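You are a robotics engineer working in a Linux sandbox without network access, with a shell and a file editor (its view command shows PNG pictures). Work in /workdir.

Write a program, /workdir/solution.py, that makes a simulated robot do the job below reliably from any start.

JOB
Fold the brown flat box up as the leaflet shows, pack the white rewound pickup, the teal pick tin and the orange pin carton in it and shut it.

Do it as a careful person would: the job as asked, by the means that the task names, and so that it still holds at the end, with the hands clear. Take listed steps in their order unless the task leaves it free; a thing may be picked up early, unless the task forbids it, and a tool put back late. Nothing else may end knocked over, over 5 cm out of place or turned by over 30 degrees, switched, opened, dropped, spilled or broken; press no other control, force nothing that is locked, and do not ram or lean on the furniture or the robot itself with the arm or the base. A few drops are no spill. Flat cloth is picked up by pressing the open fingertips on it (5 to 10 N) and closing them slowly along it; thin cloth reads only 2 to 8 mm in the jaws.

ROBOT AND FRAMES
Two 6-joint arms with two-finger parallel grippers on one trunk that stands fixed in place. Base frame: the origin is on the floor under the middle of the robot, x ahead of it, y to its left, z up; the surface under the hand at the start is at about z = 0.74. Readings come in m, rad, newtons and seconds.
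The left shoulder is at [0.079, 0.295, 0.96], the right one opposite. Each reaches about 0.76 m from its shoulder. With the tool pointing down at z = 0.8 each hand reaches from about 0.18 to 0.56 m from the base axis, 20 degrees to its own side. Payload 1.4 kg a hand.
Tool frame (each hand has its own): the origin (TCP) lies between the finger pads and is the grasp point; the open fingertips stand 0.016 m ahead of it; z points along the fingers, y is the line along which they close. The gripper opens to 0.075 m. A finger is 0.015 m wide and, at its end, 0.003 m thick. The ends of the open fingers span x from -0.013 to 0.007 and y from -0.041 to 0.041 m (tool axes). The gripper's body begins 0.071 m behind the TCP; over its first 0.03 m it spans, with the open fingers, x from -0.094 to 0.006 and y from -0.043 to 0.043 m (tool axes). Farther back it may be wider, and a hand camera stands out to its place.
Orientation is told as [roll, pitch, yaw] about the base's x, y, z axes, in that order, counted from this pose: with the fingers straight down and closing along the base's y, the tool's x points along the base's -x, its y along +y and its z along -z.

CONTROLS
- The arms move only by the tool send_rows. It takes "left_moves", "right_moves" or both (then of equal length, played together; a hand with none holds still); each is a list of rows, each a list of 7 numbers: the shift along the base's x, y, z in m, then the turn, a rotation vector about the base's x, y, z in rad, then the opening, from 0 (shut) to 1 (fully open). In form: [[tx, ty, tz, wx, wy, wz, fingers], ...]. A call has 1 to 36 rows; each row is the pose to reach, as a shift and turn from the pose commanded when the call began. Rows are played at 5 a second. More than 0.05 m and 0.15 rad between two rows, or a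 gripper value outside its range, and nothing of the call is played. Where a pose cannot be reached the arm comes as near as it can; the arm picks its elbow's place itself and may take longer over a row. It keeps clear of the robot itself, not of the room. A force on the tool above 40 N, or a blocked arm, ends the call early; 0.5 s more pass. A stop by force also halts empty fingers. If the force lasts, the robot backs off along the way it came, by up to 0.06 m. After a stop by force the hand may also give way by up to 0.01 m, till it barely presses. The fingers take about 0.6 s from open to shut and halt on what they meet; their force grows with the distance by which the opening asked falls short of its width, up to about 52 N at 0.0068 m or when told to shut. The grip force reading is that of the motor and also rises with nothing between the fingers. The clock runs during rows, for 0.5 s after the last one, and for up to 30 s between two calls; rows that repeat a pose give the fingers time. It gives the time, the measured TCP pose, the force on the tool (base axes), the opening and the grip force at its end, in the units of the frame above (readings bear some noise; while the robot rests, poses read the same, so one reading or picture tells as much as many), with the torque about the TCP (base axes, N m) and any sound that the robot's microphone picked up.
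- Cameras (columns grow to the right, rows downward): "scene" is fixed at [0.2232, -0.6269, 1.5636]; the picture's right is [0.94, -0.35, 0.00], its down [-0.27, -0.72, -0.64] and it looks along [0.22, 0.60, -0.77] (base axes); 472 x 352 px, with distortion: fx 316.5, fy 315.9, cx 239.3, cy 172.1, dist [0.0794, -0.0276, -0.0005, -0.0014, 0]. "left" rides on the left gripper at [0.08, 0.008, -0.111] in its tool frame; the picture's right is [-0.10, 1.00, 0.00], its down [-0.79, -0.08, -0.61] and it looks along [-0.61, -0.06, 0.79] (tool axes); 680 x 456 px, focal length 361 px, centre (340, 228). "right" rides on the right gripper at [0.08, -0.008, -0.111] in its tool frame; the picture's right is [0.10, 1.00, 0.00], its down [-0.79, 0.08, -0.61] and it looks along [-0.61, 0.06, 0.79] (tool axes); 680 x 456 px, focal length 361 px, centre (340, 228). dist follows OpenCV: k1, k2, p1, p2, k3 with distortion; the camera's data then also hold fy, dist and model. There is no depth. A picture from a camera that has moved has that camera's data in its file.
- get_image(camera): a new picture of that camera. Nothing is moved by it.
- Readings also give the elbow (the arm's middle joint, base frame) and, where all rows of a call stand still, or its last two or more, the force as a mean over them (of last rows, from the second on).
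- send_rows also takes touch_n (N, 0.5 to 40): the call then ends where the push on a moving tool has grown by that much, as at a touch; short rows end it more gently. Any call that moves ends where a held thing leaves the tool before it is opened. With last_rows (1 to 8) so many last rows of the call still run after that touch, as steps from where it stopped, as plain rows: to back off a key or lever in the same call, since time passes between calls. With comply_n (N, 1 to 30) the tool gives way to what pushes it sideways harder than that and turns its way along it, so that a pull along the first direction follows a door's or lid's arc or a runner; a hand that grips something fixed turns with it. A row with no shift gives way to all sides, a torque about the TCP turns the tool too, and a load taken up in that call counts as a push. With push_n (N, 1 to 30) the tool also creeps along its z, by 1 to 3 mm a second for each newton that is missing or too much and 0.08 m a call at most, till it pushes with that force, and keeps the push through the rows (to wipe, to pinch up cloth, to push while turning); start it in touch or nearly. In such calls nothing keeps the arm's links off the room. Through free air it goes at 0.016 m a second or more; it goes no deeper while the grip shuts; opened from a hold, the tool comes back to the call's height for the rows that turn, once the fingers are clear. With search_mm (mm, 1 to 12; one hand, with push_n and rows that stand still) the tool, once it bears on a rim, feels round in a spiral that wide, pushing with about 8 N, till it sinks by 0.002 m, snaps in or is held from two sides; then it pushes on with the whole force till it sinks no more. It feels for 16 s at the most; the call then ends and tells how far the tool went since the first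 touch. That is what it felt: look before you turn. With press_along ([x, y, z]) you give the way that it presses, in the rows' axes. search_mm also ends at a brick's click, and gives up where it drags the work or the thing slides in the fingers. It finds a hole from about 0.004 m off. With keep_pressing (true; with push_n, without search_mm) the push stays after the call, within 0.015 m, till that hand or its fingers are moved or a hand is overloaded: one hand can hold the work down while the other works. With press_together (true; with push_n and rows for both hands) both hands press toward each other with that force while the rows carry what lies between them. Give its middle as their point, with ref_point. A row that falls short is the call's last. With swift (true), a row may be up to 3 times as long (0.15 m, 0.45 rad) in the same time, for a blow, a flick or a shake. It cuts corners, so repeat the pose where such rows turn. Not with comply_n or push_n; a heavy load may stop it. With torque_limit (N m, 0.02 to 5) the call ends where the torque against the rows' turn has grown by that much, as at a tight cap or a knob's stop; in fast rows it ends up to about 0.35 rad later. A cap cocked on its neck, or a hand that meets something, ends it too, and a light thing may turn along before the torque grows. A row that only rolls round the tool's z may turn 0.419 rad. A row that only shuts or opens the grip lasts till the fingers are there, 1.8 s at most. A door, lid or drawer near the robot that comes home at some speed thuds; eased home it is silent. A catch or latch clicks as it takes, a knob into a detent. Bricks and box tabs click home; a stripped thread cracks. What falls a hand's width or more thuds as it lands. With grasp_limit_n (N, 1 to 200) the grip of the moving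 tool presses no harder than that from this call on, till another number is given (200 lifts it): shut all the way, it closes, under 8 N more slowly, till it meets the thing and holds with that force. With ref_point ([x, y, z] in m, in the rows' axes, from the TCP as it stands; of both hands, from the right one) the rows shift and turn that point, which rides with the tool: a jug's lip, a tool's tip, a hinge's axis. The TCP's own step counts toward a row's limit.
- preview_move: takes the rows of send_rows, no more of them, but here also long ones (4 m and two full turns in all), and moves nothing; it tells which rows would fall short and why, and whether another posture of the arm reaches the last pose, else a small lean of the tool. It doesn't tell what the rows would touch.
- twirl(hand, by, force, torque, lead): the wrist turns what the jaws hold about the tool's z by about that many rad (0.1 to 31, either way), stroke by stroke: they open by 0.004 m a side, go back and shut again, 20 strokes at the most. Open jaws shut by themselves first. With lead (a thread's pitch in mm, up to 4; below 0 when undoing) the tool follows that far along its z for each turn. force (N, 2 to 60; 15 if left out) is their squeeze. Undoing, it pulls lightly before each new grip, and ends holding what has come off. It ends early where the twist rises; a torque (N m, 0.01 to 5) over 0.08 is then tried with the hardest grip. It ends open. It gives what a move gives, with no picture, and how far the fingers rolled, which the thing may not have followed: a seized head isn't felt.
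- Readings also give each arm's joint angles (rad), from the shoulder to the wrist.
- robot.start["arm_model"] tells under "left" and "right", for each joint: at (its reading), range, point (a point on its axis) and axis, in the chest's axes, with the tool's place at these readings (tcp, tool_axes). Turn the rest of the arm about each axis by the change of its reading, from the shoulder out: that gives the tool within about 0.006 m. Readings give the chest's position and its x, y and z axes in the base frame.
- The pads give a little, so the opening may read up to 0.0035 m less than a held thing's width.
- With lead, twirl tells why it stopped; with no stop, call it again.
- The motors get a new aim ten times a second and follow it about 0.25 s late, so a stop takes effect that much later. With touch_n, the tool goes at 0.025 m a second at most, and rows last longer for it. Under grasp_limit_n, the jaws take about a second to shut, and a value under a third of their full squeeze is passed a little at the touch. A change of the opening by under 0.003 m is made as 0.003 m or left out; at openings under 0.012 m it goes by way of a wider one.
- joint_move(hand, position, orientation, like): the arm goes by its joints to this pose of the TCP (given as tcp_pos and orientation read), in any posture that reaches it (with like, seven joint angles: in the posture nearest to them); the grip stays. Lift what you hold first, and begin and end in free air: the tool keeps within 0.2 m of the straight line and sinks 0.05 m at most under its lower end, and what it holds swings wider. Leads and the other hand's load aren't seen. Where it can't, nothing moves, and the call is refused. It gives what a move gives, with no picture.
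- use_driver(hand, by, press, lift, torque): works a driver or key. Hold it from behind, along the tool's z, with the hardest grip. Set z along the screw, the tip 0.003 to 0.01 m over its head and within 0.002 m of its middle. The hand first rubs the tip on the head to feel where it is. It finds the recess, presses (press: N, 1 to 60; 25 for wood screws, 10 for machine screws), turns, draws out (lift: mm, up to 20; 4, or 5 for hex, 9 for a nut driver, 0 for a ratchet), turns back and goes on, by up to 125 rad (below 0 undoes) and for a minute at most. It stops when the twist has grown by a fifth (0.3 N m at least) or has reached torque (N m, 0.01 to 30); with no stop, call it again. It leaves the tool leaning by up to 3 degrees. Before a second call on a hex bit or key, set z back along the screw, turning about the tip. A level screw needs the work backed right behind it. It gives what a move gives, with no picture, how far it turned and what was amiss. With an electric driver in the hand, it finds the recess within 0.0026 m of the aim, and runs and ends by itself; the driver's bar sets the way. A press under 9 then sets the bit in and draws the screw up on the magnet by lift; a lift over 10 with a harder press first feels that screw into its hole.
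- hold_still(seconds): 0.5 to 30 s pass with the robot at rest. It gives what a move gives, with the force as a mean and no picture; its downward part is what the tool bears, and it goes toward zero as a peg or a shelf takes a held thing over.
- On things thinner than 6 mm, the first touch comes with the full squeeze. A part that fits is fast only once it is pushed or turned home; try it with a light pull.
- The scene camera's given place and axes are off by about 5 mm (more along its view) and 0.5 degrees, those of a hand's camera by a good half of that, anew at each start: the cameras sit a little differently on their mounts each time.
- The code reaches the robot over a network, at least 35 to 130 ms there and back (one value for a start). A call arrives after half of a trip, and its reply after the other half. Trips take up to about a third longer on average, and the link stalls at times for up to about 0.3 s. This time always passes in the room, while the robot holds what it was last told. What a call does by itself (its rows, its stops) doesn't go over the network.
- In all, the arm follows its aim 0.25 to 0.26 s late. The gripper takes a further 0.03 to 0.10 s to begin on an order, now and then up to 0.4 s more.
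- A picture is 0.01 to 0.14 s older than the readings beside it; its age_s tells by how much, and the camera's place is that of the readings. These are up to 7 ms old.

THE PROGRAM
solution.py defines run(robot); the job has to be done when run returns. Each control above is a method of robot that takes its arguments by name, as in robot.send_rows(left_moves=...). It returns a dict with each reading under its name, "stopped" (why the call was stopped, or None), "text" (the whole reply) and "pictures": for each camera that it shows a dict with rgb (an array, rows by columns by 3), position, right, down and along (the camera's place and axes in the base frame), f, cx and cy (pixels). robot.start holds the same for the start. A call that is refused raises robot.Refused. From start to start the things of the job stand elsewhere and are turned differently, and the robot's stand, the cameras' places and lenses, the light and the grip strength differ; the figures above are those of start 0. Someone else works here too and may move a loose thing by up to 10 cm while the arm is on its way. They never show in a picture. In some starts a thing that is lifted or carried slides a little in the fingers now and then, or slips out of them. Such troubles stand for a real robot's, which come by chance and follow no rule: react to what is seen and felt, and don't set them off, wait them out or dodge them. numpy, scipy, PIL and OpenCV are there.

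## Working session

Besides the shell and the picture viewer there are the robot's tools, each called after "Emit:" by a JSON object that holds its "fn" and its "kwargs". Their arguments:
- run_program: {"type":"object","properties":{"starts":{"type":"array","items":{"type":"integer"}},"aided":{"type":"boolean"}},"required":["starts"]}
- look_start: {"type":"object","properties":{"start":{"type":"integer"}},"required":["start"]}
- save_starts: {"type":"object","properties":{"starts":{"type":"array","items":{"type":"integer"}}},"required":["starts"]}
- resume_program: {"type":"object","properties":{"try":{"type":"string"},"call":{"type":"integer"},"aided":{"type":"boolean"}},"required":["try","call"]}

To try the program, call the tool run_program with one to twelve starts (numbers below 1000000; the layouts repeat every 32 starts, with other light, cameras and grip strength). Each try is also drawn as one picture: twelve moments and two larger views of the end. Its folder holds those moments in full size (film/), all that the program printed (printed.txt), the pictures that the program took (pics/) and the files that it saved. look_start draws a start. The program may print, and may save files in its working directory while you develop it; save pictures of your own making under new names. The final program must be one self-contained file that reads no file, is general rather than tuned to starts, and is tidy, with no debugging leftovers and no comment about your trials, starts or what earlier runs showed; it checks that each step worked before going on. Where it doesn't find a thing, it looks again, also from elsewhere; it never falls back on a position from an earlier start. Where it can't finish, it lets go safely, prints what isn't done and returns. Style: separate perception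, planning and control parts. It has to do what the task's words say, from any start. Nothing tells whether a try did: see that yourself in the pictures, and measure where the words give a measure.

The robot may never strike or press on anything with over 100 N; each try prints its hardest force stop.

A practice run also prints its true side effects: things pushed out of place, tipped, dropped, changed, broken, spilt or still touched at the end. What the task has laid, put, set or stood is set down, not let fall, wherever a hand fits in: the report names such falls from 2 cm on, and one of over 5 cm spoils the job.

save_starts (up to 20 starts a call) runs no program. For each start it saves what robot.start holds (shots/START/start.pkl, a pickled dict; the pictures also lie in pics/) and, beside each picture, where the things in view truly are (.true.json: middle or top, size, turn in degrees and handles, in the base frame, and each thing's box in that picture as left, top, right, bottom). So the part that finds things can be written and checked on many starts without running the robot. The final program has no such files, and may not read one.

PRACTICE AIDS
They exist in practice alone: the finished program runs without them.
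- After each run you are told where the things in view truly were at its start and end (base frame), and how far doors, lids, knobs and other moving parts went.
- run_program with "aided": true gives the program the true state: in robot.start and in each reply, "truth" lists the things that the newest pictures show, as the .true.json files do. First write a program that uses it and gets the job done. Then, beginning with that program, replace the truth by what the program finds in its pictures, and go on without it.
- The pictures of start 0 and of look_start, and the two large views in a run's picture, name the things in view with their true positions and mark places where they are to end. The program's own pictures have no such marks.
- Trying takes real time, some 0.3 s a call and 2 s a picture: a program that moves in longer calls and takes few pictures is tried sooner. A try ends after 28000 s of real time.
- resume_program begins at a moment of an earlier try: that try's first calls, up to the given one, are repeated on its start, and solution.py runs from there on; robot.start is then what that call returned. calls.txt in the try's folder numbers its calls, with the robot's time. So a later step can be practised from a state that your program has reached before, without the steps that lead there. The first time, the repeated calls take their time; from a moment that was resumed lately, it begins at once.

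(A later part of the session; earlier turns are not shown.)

```bash
cd /workdir; cat dev/p4_run.py
```

```text
from p3_job import *  # DEV
# ============================================================================
# The job, step by step
# ============================================================================

ATTEMPTS = 4
SET_TIME = 4.5
FULL_GRIP = 200
LATCHED = {"left side": 90, "right side": 90, "left front ear": 90, "right front ear": 90,
           "front": 89.5, "top": 81, "inner": 98}
VIEWS = {"side": (70, 0, 150), "ears": (70, 0, 150), "catch": (70, -60, 165), "roll": (70, -60, 165),
         "wing": (70, 120, 150), "back": (110, 100, 185), "shut": (110, 60, 185)}
FOLDS = {  # step: for each of its folds, the angles that it may have and those at which it is done
    "side": {"{} side": ((0, 120), (78, 112)), "{} front ear": ((-60, 10), (-60, 10)), "{} back ear": ((-60, 10), (-60, 10))},
    "ears": {"{} side": ((60, 112), (82, 112)), "{} front ear": ((-60, 110), (72, 104)), "{} back ear": ((-60, 110), (70, 104))},
    "catch": {"front": ((0, 80), (36, 95))},
    "roll": {"front": ((10, 100), (82, 100)), "top": ((0, 100), (65, 100)), "inner": ((0, 110), (60, 110))},
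    "wing": {"{} wing": ((0, 124), (86, 124))},
    "back": {"back": ((0, 70), (30, 70)), "lid": ((-12, 16), (-20, 30)), "flap": ((0, 100), (52, 100))},
    "shut": {"back": ((20, 96), (84, 96)), "lid": ((-10, 96), (82, 96)), "flap": ((20, 110), (20, 110))},
}


def apart(first, second):
    """How far two poses of the box differ at its ends."""
    return np.linalg.norm(first[:2, 3] - second[:2, 3]) + 0.12 * abs(wrap(yaw_of(first) - yaw_of(second)))


class Job:
    def __init__(self, robot):
        self.rig = Rig(robot)
        self.chains = {hand: arm.chain for hand, arm in self.rig.arms.items()}
        self.box, self.table = None, None
        self.angles, self.items, self.packed = {}, {}, {}
        self.stages = []
        self.latched = False

    def note(self, *args):  # DEV
        pass  # DEV

    def ck(self, *args):  # DEV
        pass  # DEV

    def record(self, *args):  # DEV
        pass  # DEV

    @property
    def layout(self):
        return Layout(self.chains, self.table, self.items)

    # ---- Looking

    def survey(self):
        """Finds the blank, and from close views of it how each arm's true pose differs from its readings."""
        rig, all_round = self.rig, np.arange(0, 360, 5)
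        shots = [rig.shot_of(camera, picture) for camera, picture in rig.robot.start["pictures"].items()]
        rig.move(**{hand: [parked(hand)] for hand in HANDS}, step=0.045)
        guess = search_box(shots, on_table(0.4, 0.03, 0.0), {}, 0.26, all_round, 0.006)
        fits = []
        for hand in HANDS:
            for view in survey_views(self.chains[hand], hand, guess[:2, 3]):
                rig.move(**{hand: [view]}, step=0.04, rest=1)
                shot = rig.look(hand)
                if not fits:
                    guess = search_box([shot], guess, {}, 0.14, all_round, 0.006)
                seen = search_box([shot], guess, {}, 0.05, np.arange(-12, 13, 2))
                fits.append(BoxFit(shot, seen, {}, np.r_[[0.06] * 3, [0.02] * 3]))
            rig.move(**{hand: [parked(hand)]}, step=0.04)
        self.box, misfit = calibrate(rig, fits)
        print("fits", [(fit.count, round(fit.share, 2)) for fit in fits], misfit, self.box[:2, 3] / MM, yaw_of(self.box) / DEG)  # DEV
        shots = [fit.shot for fit in fits]
        for shot in shots:
            shot.camera = rig.arms[shot.hand].true_camera(shot)
        for name in ITEMS:
            self.spot(name, shots)
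        self.table = Table(shots, self.box, self.items)
        print("items", {name: (place[:2, 3] / MM).round() for name, place in self.items.items()}, self.table.edge)  # DEV

    def spot(self, name, shots):
        """Notes where an item lies on the table, if the pictures show it."""
        sightings = [sighting for shot in shots for sighting in sight(shot, name)
                     if np.abs(sighting.pose[:2, 3] - self.box[:2, 3]).max() < 0.42]
        if sightings:
            self.items[name] = min(sightings, key=lambda sighting: sighting.doubt).pose
        return bool(sightings)

    def inspect(self, hand, step, doubts=None):
        """Looks across the box and reads its pose and its folds anew, from another view if the first is poor."""
        doubts = {name: span for name, span in (doubts or {}).items() if not (self.latched and name in LATCHED)}
        loose = [name for name in self.angles if not (self.latched and name in LATCHED)]
        spot = np.array(VIEWS[step])
        for looker, shift in ((hand, (0, 0, 0)), (hand, (40, 0, 60)), (OTHER[hand], (20, 0, 40))):
            if looker != hand:
                self.stand_by(hand)
            self.rig.move(**{looker: [box_view(self.chains[looker], looker, self.box, spot + shift)]}, step=0.04, rest=1)
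            shot = self.rig.look(looker)
            fit = read_box(shot, self.box, self.angles, loose, doubts)
            self.record(step, loose, doubts, fit)  # DEV
            if looker != hand:
                self.stand_by(looker)
            if fit.count >= 40 and fit.share >= 0.55:
                break
        else:
            raise GiveUp("the box isn't to be seen")
        self.box = on_table(*fit.box[:2, 3], yaw_of(fit.box))
        self.angles.update({name: fit.angles[name] / DEG for name in doubts})
        for name in list(self.items):
            self.spot(name, [shot])
        return shot

    def doubts(self, hand, step):
        """The folds that a step works on, with the angles that they may have."""
        return {name.format(hand): span for name, (span, _) in FOLDS[step].items()}

    def lacking(self, hand, step):
        """The folds of a step that aren't as they should be."""
        return [name.format(hand) for name, (_, (low, high)) in FOLDS[step].items()
                if not low <= self.angles.get(name.format(hand), 0) <= high]

    # ---- Getting ready for a step

    def stand_by(self, *hands):
        self.rig.move(**{hand: [Way(within_reach(self.chains[hand], ready_way(self.box, hand).pose, parked(hand).pose))]
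                         for hand in hands}, step=0.04)

    def withdraw(self):
        """Lets go of whatever the hands hold or press, and takes them clear of the box."""
        rig = self.rig
        widths = {hand: min(arm.width + 14 * MM, OPENING) if arm.width > 1.5 * MM else 0.0 for hand, arm in rig.arms.items()}
        rig.move(**{hand: [Way(arm.tool, arm.grip * OPENING)] for hand, arm in rig.arms.items()}, strict=False)
        rig.move(**{hand: [Way(None, widths[hand])] for hand in HANDS}, rest=2, grip=FULL_GRIP, strict=False)
        for hand, arm in rig.arms.items():
            below = TABLE_Z + 0.13 - apply(arm.tool, TIP)[2]
            if below > 0:
                back = backed_off(Way(arm.tool), 25)
                rig.move(**{hand: [back, raised(back, max(below / MM - 20, 0))]}, step=0.015, strict=False)
        self.stand_by(*HANDS)
        rig.settle()

    def sites(self, step, hand):
        return [role.site(self.chains, self.box) for role in roles_of(step, hand)]

    def arrange(self):
        """Takes the box to where the next stages are within reach, unless it lies well enough."""
        carriers = [hand for hand in HANDS if 70 < self.angles.get(hand + " side", 0) < 115]
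        move = self.layout.best_place(self.box, self.angles, self.stages, carriers) if carriers else None
        if move:
            self.stand_by(*HANDS)
            self.carry(*move)

    def carry(self, goal, hand):
        """Draws the box over the mat by a standing side."""
        rig, grip = self.rig, roles_of("carry", hand)[0]
        print("carry", hand, goal[:2, 3] / MM, yaw_of(goal) / DEG)  # DEV
        self.inspect(hand, "side")
        site = grip.site(self.chains, self.box, goal)
        rig.move(**{hand: [carrying_way(site, hand, height, 40) for height in (110, 70, 22)]})
        rig.move(**{hand: [carrying_way(site, hand, 22, 0)]}, rest=3, grip=25)
        self.note("gripped", hand)  # DEV
        sites = [Site(blend(self.box, goal, share), site.ease) for share in np.linspace(0, 1, 7)]
        rig.move(**{hand: [carrying_way(site, hand, 27, 0) for site in sites] + [carrying_way(sites[-1], hand, 22, 0)]},
                 step=0.012, swing=0.06, rest=1)
        self.note("drawn", hand)  # DEV
        rig.move(**{hand: [carrying_way(sites[-1], hand, height, 36) for height in (22, 22, 110)]}, grip=FULL_GRIP)
        self.box = goal
        self.stand_by(hand)

    def approach(self, step, hands, in_doubt):
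        """Sees to it that the box lies where a step can be done, and gives the hand for it, which has had a look."""
        for _ in range(ATTEMPTS):
            self.arrange()
            layout, before = self.layout, self.box
            hand = min(hands, key=lambda hand: layout.step_costs(before[None], self.stages[0][0], hand)[0])
            self.stand_by(OTHER[hand])
            self.inspect(hand, step, self.doubts(hand, step) if in_doubt else {})
            if apart(before, self.box) < 15 * MM:
                break
        return hand

    def work(self, step, hands, action):
        """Does a step and looks whether it worked; if not, tries again from the state that things are in."""
        for attempt in range(ATTEMPTS):
            try:
                hand = self.approach(step, hands, in_doubt=attempt > 0)
                if attempt and not self.lacking(hand, step):
                    return
                print(step, hand, attempt)  # DEV
                self.ck(f"{step}{len(self.stages)}_{attempt}")  # DEV
                action(hand)
                self.inspect(hand, step, self.doubts(hand, step))
                if not self.lacking(hand, step):
                    return
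                print(f"{step}: not as it should be: {', '.join(self.lacking(hand, step))}")
            except Setback as trouble:
                print(f"{step}: {trouble}")
                self.note("setback", *HANDS)  # DEV
                self.withdraw()
        raise GiveUp(f"the step '{step}' fails")

    # ---- Folding

    def meet_edge(self, hand, panel, hold):
        """Sets the fingertips on the mat beside a flat panel and slides them against its edge.

        The panel's site takes on the height at which this hand finds the mat.
        """
        rig, arm = self.rig, self.rig.arms[hand]
        rig.move(**{hand: [panel.sliding(11, 100), panel.sliding(11, 12)], hold.hand: [hold.over(100), hold.over(12)]})
        rig.move(**{hand: [panel.sliding(11, -4)], hold.hand: [hold.down()]}, step=0.008)
        self.note("touch", hand)  # DEV
        height = panel.site.tip_of(arm)[2]
        if height > 7:
            raise Setback("the fingertips came down on something")
        if apply(arm.tool, TIP)[0] > self.table.edge + 4 * MM:
            panel.site, height = panel.site.lifted(height), 0.0
        counter = hold.down(-0.5 * EDGE_PRESS * panel.inward[:2])
        rig.move(**{hand: [panel.sliding(11, height, 0, 2), panel.sliding(5, height, 3, 3),
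                           panel.sliding(0, height, EDGE_PRESS, 5)], hold.hand: [hold.down()] * 2 + [counter]}, step=0.005)
        self.note("push", hand)  # DEV
        for down in (2, -1, -4):
            if panel.gap(arm) > 3:
                rig.move(**{hand: [panel.sliding(0, height, EDGE_PRESS, down)]})
                self.note("eased", hand)  # DEV
        if abs(panel.gap(arm)) > 7:
            raise Setback("the fingertips didn't meet the edge")

    def fold_flap(self, hand, kind):
        """Creases a flat side or wing far past upright, so that it springs back to upright."""
        site, held = self.sites(kind, hand)
        rig, flap, hold = self.rig, Flap(site, hand, kind), Hold(held, OTHER[hand], kind)
        if self.angles.get(f"{hand} {kind}", 0) < 11:
            self.meet_edge(hand, flap, hold)
            start = flap.place_of(rig.arms[hand])
            rig.move(**{hand: [flap.caught(start, angle) for angle in steps(0, flap.catch, 6)]}, rest=3)
            self.note("caught", hand)  # DEV
        else:
            rig.move(**{hand: [flap.sliding(11, 100), flap.sliding(11, 40)], hold.hand: [hold.over(100), hold.over(12)]})
        rig.move(**{hand: flap.hook_and_turn(), hold.hand: [hold.down()]}, step=0.012)
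        self.note("peak", hand)  # DEV
        rig.wait(SET_TIME)
        rig.move(**{hand: flap.let_back()})
        rig.move(**{hold.hand: [hold.over(2), hold.over(85)]})
        self.stand_by(hold.hand)
        self.angles[f"{hand} {kind}"] = 0.58 * flap.peak
        if kind == "side":
            self.angles.update({hand + " front ear": -42, hand + " back ear": -42})

    def turn_ears(self, hand):
        rig, side, lacking = self.rig, SIDE_OF[hand], self.lacking(hand, "ears")
        if hand + " front ear" in lacking:
            site, held = self.sites("front ear", hand)
            hold, angle = Hold(held, OTHER[hand], "front ear"), self.angles[hand + " front ear"]
            rig.move(**{hand: [site.way((side * 125, -70, 100))], hold.hand: [hold.over(100), hold.over(12), hold.down()]})
            if angle < 14:
                self.ear_stroke(site, hand, "front first", angle - 12, 72, 10)
            self.ear_stroke(site, hand, "front second", max(angle - 12, 2), 148, 70)
            rig.move(**{hand: [site.way((side * 125, 0, 85))], hold.hand: [hold.over(2), hold.over(70)]})
        site, held = self.sites("back ear", hand)
        hold = Hold(held, OTHER[hand], "back ear")
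        rig.move(**{hand: [site.way((side * 125, 0, 85))], hold.hand: [hold.over(75), hold.over(12), hold.down()]})
        if hand + " back ear" in lacking:
            self.ear_stroke(site, hand, "back", self.angles[hand + " back ear"] - 12, 143, 60)
        nudge = [site.against(hand + " side", {hand + " side": angle}, (side * 128, 0), 0, (side * 20, 0), push)
                 for angle, push in ((70, 0), (94, 1.5))]
        rig.move(**{hand: [raised(nudge[0], 45), *nudge, nudge[1], nudge[0], raised(nudge[0], 50)]}, step=0.02)
        rig.move(**{hold.hand: [hold.over(2), hold.over(85)]})
        self.stand_by(hold.hand)
        self.angles.update({hand + " side": 90, hand + " front ear": 86, hand + " back ear": 84})

    def ear_stroke(self, site, hand, stroke, first, peak, last):
        start = ear_way(site, hand, stroke, first)
        self.rig.move(**{hand: [raised(start, 50), start] + [ear_way(site, hand, stroke, angle, 1.4)
                                                              for angle in steps(first + 10, peak, 14)]})
        self.note(stroke, hand)  # DEV
        if peak > 90:
            self.rig.wait(SET_TIME - 1)
        back = [ear_way(site, hand, stroke, angle) for angle in steps(peak - 15, last, 20)]
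        self.rig.move(**{hand: back + [raised(back[-1], 50)]})

    def lift_front(self, hand):
        """Raises the front wall, its top and the inner wall as one, so that they stay about half way up."""
        site, held = self.sites("catch", hand)
        rig, arm, front, hold = self.rig, self.rig.arms[hand], Front(site, hand), Hold(held, OTHER[hand], "catch")
        first = max(self.angles.get("front", 0), 13)
        if self.angles.get("front", 0) < 9:
            self.meet_edge(hand, front, hold)
            start = front.site.tip_of(arm)
            rig.move(**{hand: [front.caught(start, angle) for angle in steps(0, 36, 4)]}, rest=3)
            self.note("caught", hand)  # DEV
            rig.move(**{hand: [front.caught(start, 36, 0), front.caught(start, 36, 0, 16)], hold.hand: [hold.down()]})
        else:
            rig.move(**{hand: [raised(front.hooked(first, 0, 16), 70)], hold.hand: [hold.over(100), hold.over(12), hold.down()]})
        rig.move(**{hand: [front.hooked(first, 0, 16), front.hooked(first, 0, 3), front.hooked(first)],
                    hold.hand: [hold.down()] * 2 + [hold.down(-4 * front.inward[:2])]}, step=0.015)
        self.note("hooked", hand)  # DEV
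        if abs(front.gap(arm)) > 10:
            raise Setback("the fingers didn't meet the inner wall's edge")
        rig.move(**{hand: [front.hooked(angle) for angle in steps(first + 6, 86, 6)]})
        self.note("up", hand)  # DEV
        rig.wait(SET_TIME - 1)
        away = front.hooked(50, 0, 20)
        rig.move(**{hand: [front.hooked(angle, 5) for angle in (74, 62, 50)] + [front.hooked(50, 0), away, raised(away, 65)],
                    hold.hand: [hold.down()]})
        rig.move(**{hold.hand: [hold.over(2), hold.over(90)]})
        self.stand_by(hold.hand)
        self.angles["front"] = 46

    def roll_front(self, hand):
        site, held = self.sites("roll", hand)
        rig, side, front, hold = self.rig, SIDE_OF[hand], Front(site, hand), Hold(held, OTHER[hand], "roll")
        first = min(self.angles["front"] - 6, 40)
        start = front.pushed_up(first)
        rig.move(**{hand: [raised(start, 85), start], hold.hand: [hold.over(100), hold.over(12), hold.down()]})
        rig.move(**{hand: [front.pushed_up(angle, np.interp(angle, [40, 75], [0, 2.5])) for angle in steps(first + 7, 88, 8)]
                    + [front.rolled(roll, 5) for roll in steps(10, 50, 10)]
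                    + [front.rolled(roll, 6, 6) for roll in steps(60, 100, 10)]})
        self.note("rolled", hand)  # DEV
        rig.move(**{hold.hand: [hold.over(2), hold.over(15), hold.over(55, (-side * 20, 14)), hold.over(80, (-side * 90, 24))]})
        rig.move(**{hand: [front.rolled(roll, 7, 2) for roll in steps(110, 130, 10)]})
        self.note("r130", hand)  # DEV
        self.ck("r130")  # DEV
        self.latch_front(hand, front)
        self.stand_by(hold.hand)
        self.angles.update(LATCHED)

    def latch_front(self, hand, front):
        """The jaws squeeze the tabs over their slots, then ease off while pressing down so that the tabs drop in."""
        rig, arm = self.rig, self.rig.arms[hand]
        rig.move(**{hand: [front.rolled(roll, 2, -2) for roll in steps(140, 160, 10)]})
        height, rig.heard = front.site.tip_of(arm)[2], []
        for _ in range(6):
            rig.move(**{hand: [front.astride(height + 2, 14), front.astride(height + 6, 0)]}, rest=4, grip=FULL_GRIP)
            heard = list(rig.heard); self.note("squeeze", hand); rig.heard = heard  # DEV
            for grip in (22, 15, 10) if arm.width < 10 * MM else ():
                if rig.clicks < 2:
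                    rig.move(**{hand: [front.astride(height, 0, 20)]}, rest=3, grip=grip)
                    heard = list(rig.heard); self.note(f"latch {grip}", hand); rig.heard = heard  # DEV
            if rig.clicks >= 2:
                break
        self.latched = rig.clicks >= 2
        rig.move(**{hand: [front.astride(height, 0), front.astride(height, 34), front.astride(height, 34), front.astride(100, 34)]},
                 grip=FULL_GRIP)
        self.note("front", hand)  # DEV

    def fold_back(self, hand):
        """Creases the back wall's foot and the lid's flap, while the other hand holds the front wall."""
        rig, holder, held = self.rig, OTHER[hand], self.sites("back", hand)[1]
        rig.move(**{holder: [clamp_way(held, holder, 100, 30), clamp_way(held, holder, 16, 30)]})
        rig.move(**{holder: [clamp_way(held, holder, 16, 0)]}, rest=2)
        rig.move(**{holder: [clamp_way(held, holder, 16, 0, 8)]})
        if "back" in self.lacking(hand, "back"):
            self.raise_back(hand, Lid(Site(self.box), hand))
            self.inspect(hand, "back", {"back": FOLDS["back"]["back"][0]})
        if "back" not in self.lacking(hand, "back"):
            self.crease_flap(hand, Lid(Site(self.box), hand))
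        rig.move(**{holder: [clamp_way(held, holder, 16, width) for width in (0, 30, 30)] + [clamp_way(held, holder, 100, 30)]})
        self.stand_by(holder)

    def raise_back(self, hand, lid):
        rig, first = self.rig, self.angles.get("back", 0)
        rig.move(**{hand: [raised(lid.by_wing(first, 34), 80), lid.by_wing(first, 34)]})
        rig.move(**{hand: [lid.by_wing(first, 0)]}, rest=3, grip=14)
        self.note("wing held", hand)  # DEV
        rig.move(**{hand: [lid.by_wing(angle, 0, 3) for angle in steps(first + 6, 102, 6)]})
        self.note("up", hand)  # DEV
        rig.wait(SET_TIME)
        rig.move(**{hand: [lid.by_wing(angle, 0) for angle in steps(95, 62, 8)]})
        rig.move(**{hand: [lid.by_wing(62, 30), lid.by_wing(62, 30), lid.by_wing(62, 30, out=60)]}, grip=FULL_GRIP)
        self.note("let go", hand)  # DEV
        self.angles.update(back=46, lid=0)

    def crease_flap(self, hand, lid, peak=120):
        rig, back, bend = self.rig, self.angles["back"], self.angles.get("lid", 0)
        upright, rest = 90 - back - bend, 0.57 * peak
        rig.move(**{hand: [lid.by_flap(back, bend, upright + 20, 54, 70), lid.by_flap(back, bend, upright, 54, 45),
                           lid.by_flap(back, bend, upright, 54)]})
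        rig.move(**{hand: [lid.by_flap(back, bend, upright, 0)]}, rest=3)
        self.note("pinched", hand)  # DEV
        rig.move(**{hand: [lid.by_flap(np.interp(angle, [upright, peak], [back, back - 10]), bend, angle, 0)
                           for angle in steps(upright + 10, peak, 10)]})
        self.note("peak", hand)  # DEV
        rig.wait(3)
        rig.move(**{hand: [lid.by_flap(back, bend, rest, width) for width in (0, 20, 20)] + [lid.by_flap(back, bend, rest, 20, 60)]})
        self.note("flap", hand)  # DEV
        self.angles.update(back=back - 4, flap=rest)

    # ---- Packing

    def find(self, name):
        """Looks over the table for an item: first where it was last seen, then round that and round the box."""
        last = self.items.get(name, self.box)[:3, 3]
        ring = [(0, 0, 0), (0, 0.1, 0), (0, -0.1, 0), (0.1, 0, 0), (-0.1, 0, 0)]
        points = [last + shift for shift in ring] + [self.box[:3, 3] + 2.4 * np.array(shift) for shift in ring[:4]]
        for point in points:
            hand = min(HANDS, key=lambda hand: np.linalg.norm((point - self.chains[hand].points[0])[:2]))
            self.rig.move(**{OTHER[hand]: [parked(OTHER[hand])]}, step=0.04)
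            self.rig.move(**{hand: [table_view(self.chains[hand], hand, point)]}, step=0.04, rest=1)
            shot = self.rig.look(hand)
            if self.spot_in_box(name, shot) or self.spot(name, [shot]):
                return
        raise GiveUp(f"the {name} isn't to be found")

    def spot_in_box(self, name, shot):
        """Notes an item as packed if the picture shows it on the box's floor."""
        for sighting in sight(shot, name, TABLE_Z + CARD):
            place = inverse(self.box) @ sighting.pose
            if np.all(np.abs(place[:2, 3]) < (0.09, 0.05)):
                print("  in box", name, place[:2, 3] / MM, yaw_of(place) / DEG, sighting.doubt / MM)  # DEV
                self.packed[name] = place
                self.items.pop(name, None)
        return name in self.packed

    def plan_packing(self, name):
        others = {other: place for other, place in self.items.items() if other != name}
        packed = {other: self.box @ place for other, place in self.packed.items()}
        packing = Packing(Layout(self.chains, self.table, others), self.box, self.angles, name, packed)
        return packing, *packing.plan(self.items[name])

    def pack(self, name):
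        for attempt in range(ATTEMPTS + 1):
            try:
                if attempt or name not in self.items:
                    self.find(name)
                if name not in self.packed and attempt < ATTEMPTS:
                    self.ck(f"{name}_{attempt}")  # DEV
                    self.pick_and_put(name)
                if name in self.packed:
                    return
            except Setback as trouble:
                print(f"{name}: {trouble}")
                self.note("setback", *HANDS)  # DEV
                self.withdraw()
        raise GiveUp(f"the {name} can't be packed")

    def pick_and_put(self, name):
        rig = self.rig
        packing, hand, width, pick, put, route = self.plan_packing(name)
        wide = min(width + packing.PICK_PLAY, OPENING)
        rig.move(**{OTHER[hand]: [parked(OTHER[hand])]}, step=0.04)
        self.stand_by(hand)
        rig.move(**{hand: [Way(within_reach(self.chains[hand], pose(110 * MM * Z) @ pick, parked(hand).pose), wide)]}, rest=1)
        before = self.items[name]
        if not self.spot(name, [rig.look(hand)]) or np.linalg.norm((self.items[name] - before)[:2, 3]) > 25 * MM:
            raise Setback("it isn't where it was")
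        print(name, hand, (self.items[name] - before)[:2, 3] / MM)  # DEV
        packing, hand, width, pick, put, route = self.plan_packing(name)
        arm, wide = rig.arms[hand], min(width + packing.PICK_PLAY, OPENING)
        rig.move(**{hand: [raised(Way(pick, wide), 70), raised(Way(pick, wide), 20)]})
        rig.move(**{hand: [Way(pick, wide)]}, step=0.008, rest=1)
        rig.move(**{hand: [Way(pick, 0.0)]}, rest=4, grip=18)
        self.note("picked", hand)  # DEV
        if not -5 * MM < arm.width - width < 3 * MM:
            raise Setback("the jaws didn't shut on it as they should")
        rig.move(**{hand: [Way(tool, 0.0) for tool in route]}, retries=0, rest=1)
        self.note("over", hand)  # DEV
        rig.move(**{hand: [raised(Way(put, 0.0), 12)]}, step=0.015, retries=0)
        rig.move(**{hand: [Way(put, 0.0, -2 * Z)]}, step=0.006, retries=0, rest=1)
        self.note("put", hand)  # DEV
        loose = Way(put, arm.width + packing.PUT_PLAY + 2 * MM)
        rig.move(**{hand: [loose, loose, loose, raised(loose, 25), raised(loose, 90)]}, step=0.02)
        self.items[name] = packing.slot
        self.spot_in_box(name, self.inspect(hand, "side"))
        self.note("packed", hand)  # DEV

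    # ---- Shutting

    def shut(self, hand):
        site, held = self.sites("shut", hand)
        rig, lid, corner = self.rig, Lid(site, hand), Hold(held, OTHER[hand], "shut")
        back, bend, flap = self.angles["back"], self.angles["lid"], self.angles["flap"]
        start = lid.pushed_over(back, bend, flap, gap=14)
        rig.move(**{hand: [backed_off(start, 70), start], corner.hand: [corner.over(100), corner.over(56)]})
        rig.move(**{corner.hand: [corner.down()]})
        rig.move(**{hand: [lid.pushed_over(angle, np.interp(angle, [50, 90], [bend, 12]), flap, np.interp(angle, [50, 90], [0, 2.3]))
                           for angle in steps(back, 90, 7)]
                    + [lid.pushed_over(90, angle, flap, 2.3) for angle in steps(18, 56, 6)]}, rest=1)
        self.note("over", hand, corner.hand)  # DEV
        self.tuck(hand, lid, corner)
        self.stand_by(corner.hand)
        self.angles.update(back=90, lid=89, flap=90)

    def tuck(self, hand, lid, corner):
        """Bends the flap in with one fingertip till it is over the inside, lowers it there and presses the lid."""
        rig, arm = self.rig, self.rig.arms[hand]
        angle, spot = lid.touched(arm)
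        rest, inward = self.angles["flap"], 1.5
        rig.move(**{hand: [lid.tucking(spot, angle, flap, np.interp(flap, [rest, 118], [-1.4, inward]))
                           for flap in steps(rest - 4, 118, 7)]}, step=0.01)
        for lid_angle in (angle, 64, 68, 72, 76):
            self.note(f"bent {lid.lag(arm):.1f} {inward:.1f}", hand)  # DEV
            inward = np.clip(inward + 0.2 * lid.lag(arm), -2, 5)
            rig.move(**{hand: [lid.tucking(spot, lid_angle, 118, inward)]})
        self.note(f"dipped {lid.lag(arm):.1f}", hand)  # DEV
        width = arm.grip * OPENING / MM
        rig.move(**{hand: [lid.pressed(spot, lid_angle, tilt, width + wider, (0, -4))
                           for lid_angle, tilt, wider in ((77, 18, 5), (79, 10, 11), (82, 3, 17))]}, step=0.01, swing=0.06)
        self.note("peeled", hand)  # DEV
        rig.move(**{corner.hand: [corner.over(46), corner.over(60), raised(corner.over(60), 40)]})
        rig.move(**{hand: [lid.pressed(spot, 86, -3, 62, (0, -4)), lid.pressed(spot, 90, -7, 62, (0, -10))]}, step=0.01)
        self.note("pressed", hand)  # DEV
        rig.wait(SET_TIME + 1)
        rest = lid.pressed(spot, 90, -7, 62)
        rig.move(**{hand: [rest, raised(rest, 12), raised(rest, 70)]}, step=0.01)
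        self.note("shut", hand)  # DEV

    # ---- The whole job

    def begin(self):
        self.survey()
        first = self.layout.better_hand(self.box, "side", "carry")
        self.stages = [(("side",), (first,)), (("side",), (OTHER[first],)),
                       *[(("front ear", "back ear"), (hand,)) for hand in HANDS], (("catch",), HANDS), (("roll",), HANDS),
                       *[(("wing",), (hand,)) for hand in HANDS], (("back",), HANDS), (("shut",), HANDS)]

    def next_stage(self):
        (step, *_), hands = self.stages[0]
        if step in Flap.KINDS:
            self.work(step, hands, lambda hand: self.fold_flap(hand, step))
        elif step == "front ear":
            self.work("ears", hands, self.turn_ears)
        else:
            for name in Packing.PLACES if step == "shut" else ():
                if name not in self.packed:
                    self.pack(name)
            self.work(step, hands, {"catch": self.lift_front, "roll": self.roll_front, "back": self.fold_back,
                                    "shut": self.shut}[step])
        self.stages.pop(0)
        self.ck(f"s{10 - len(self.stages)}")  # DEV
```

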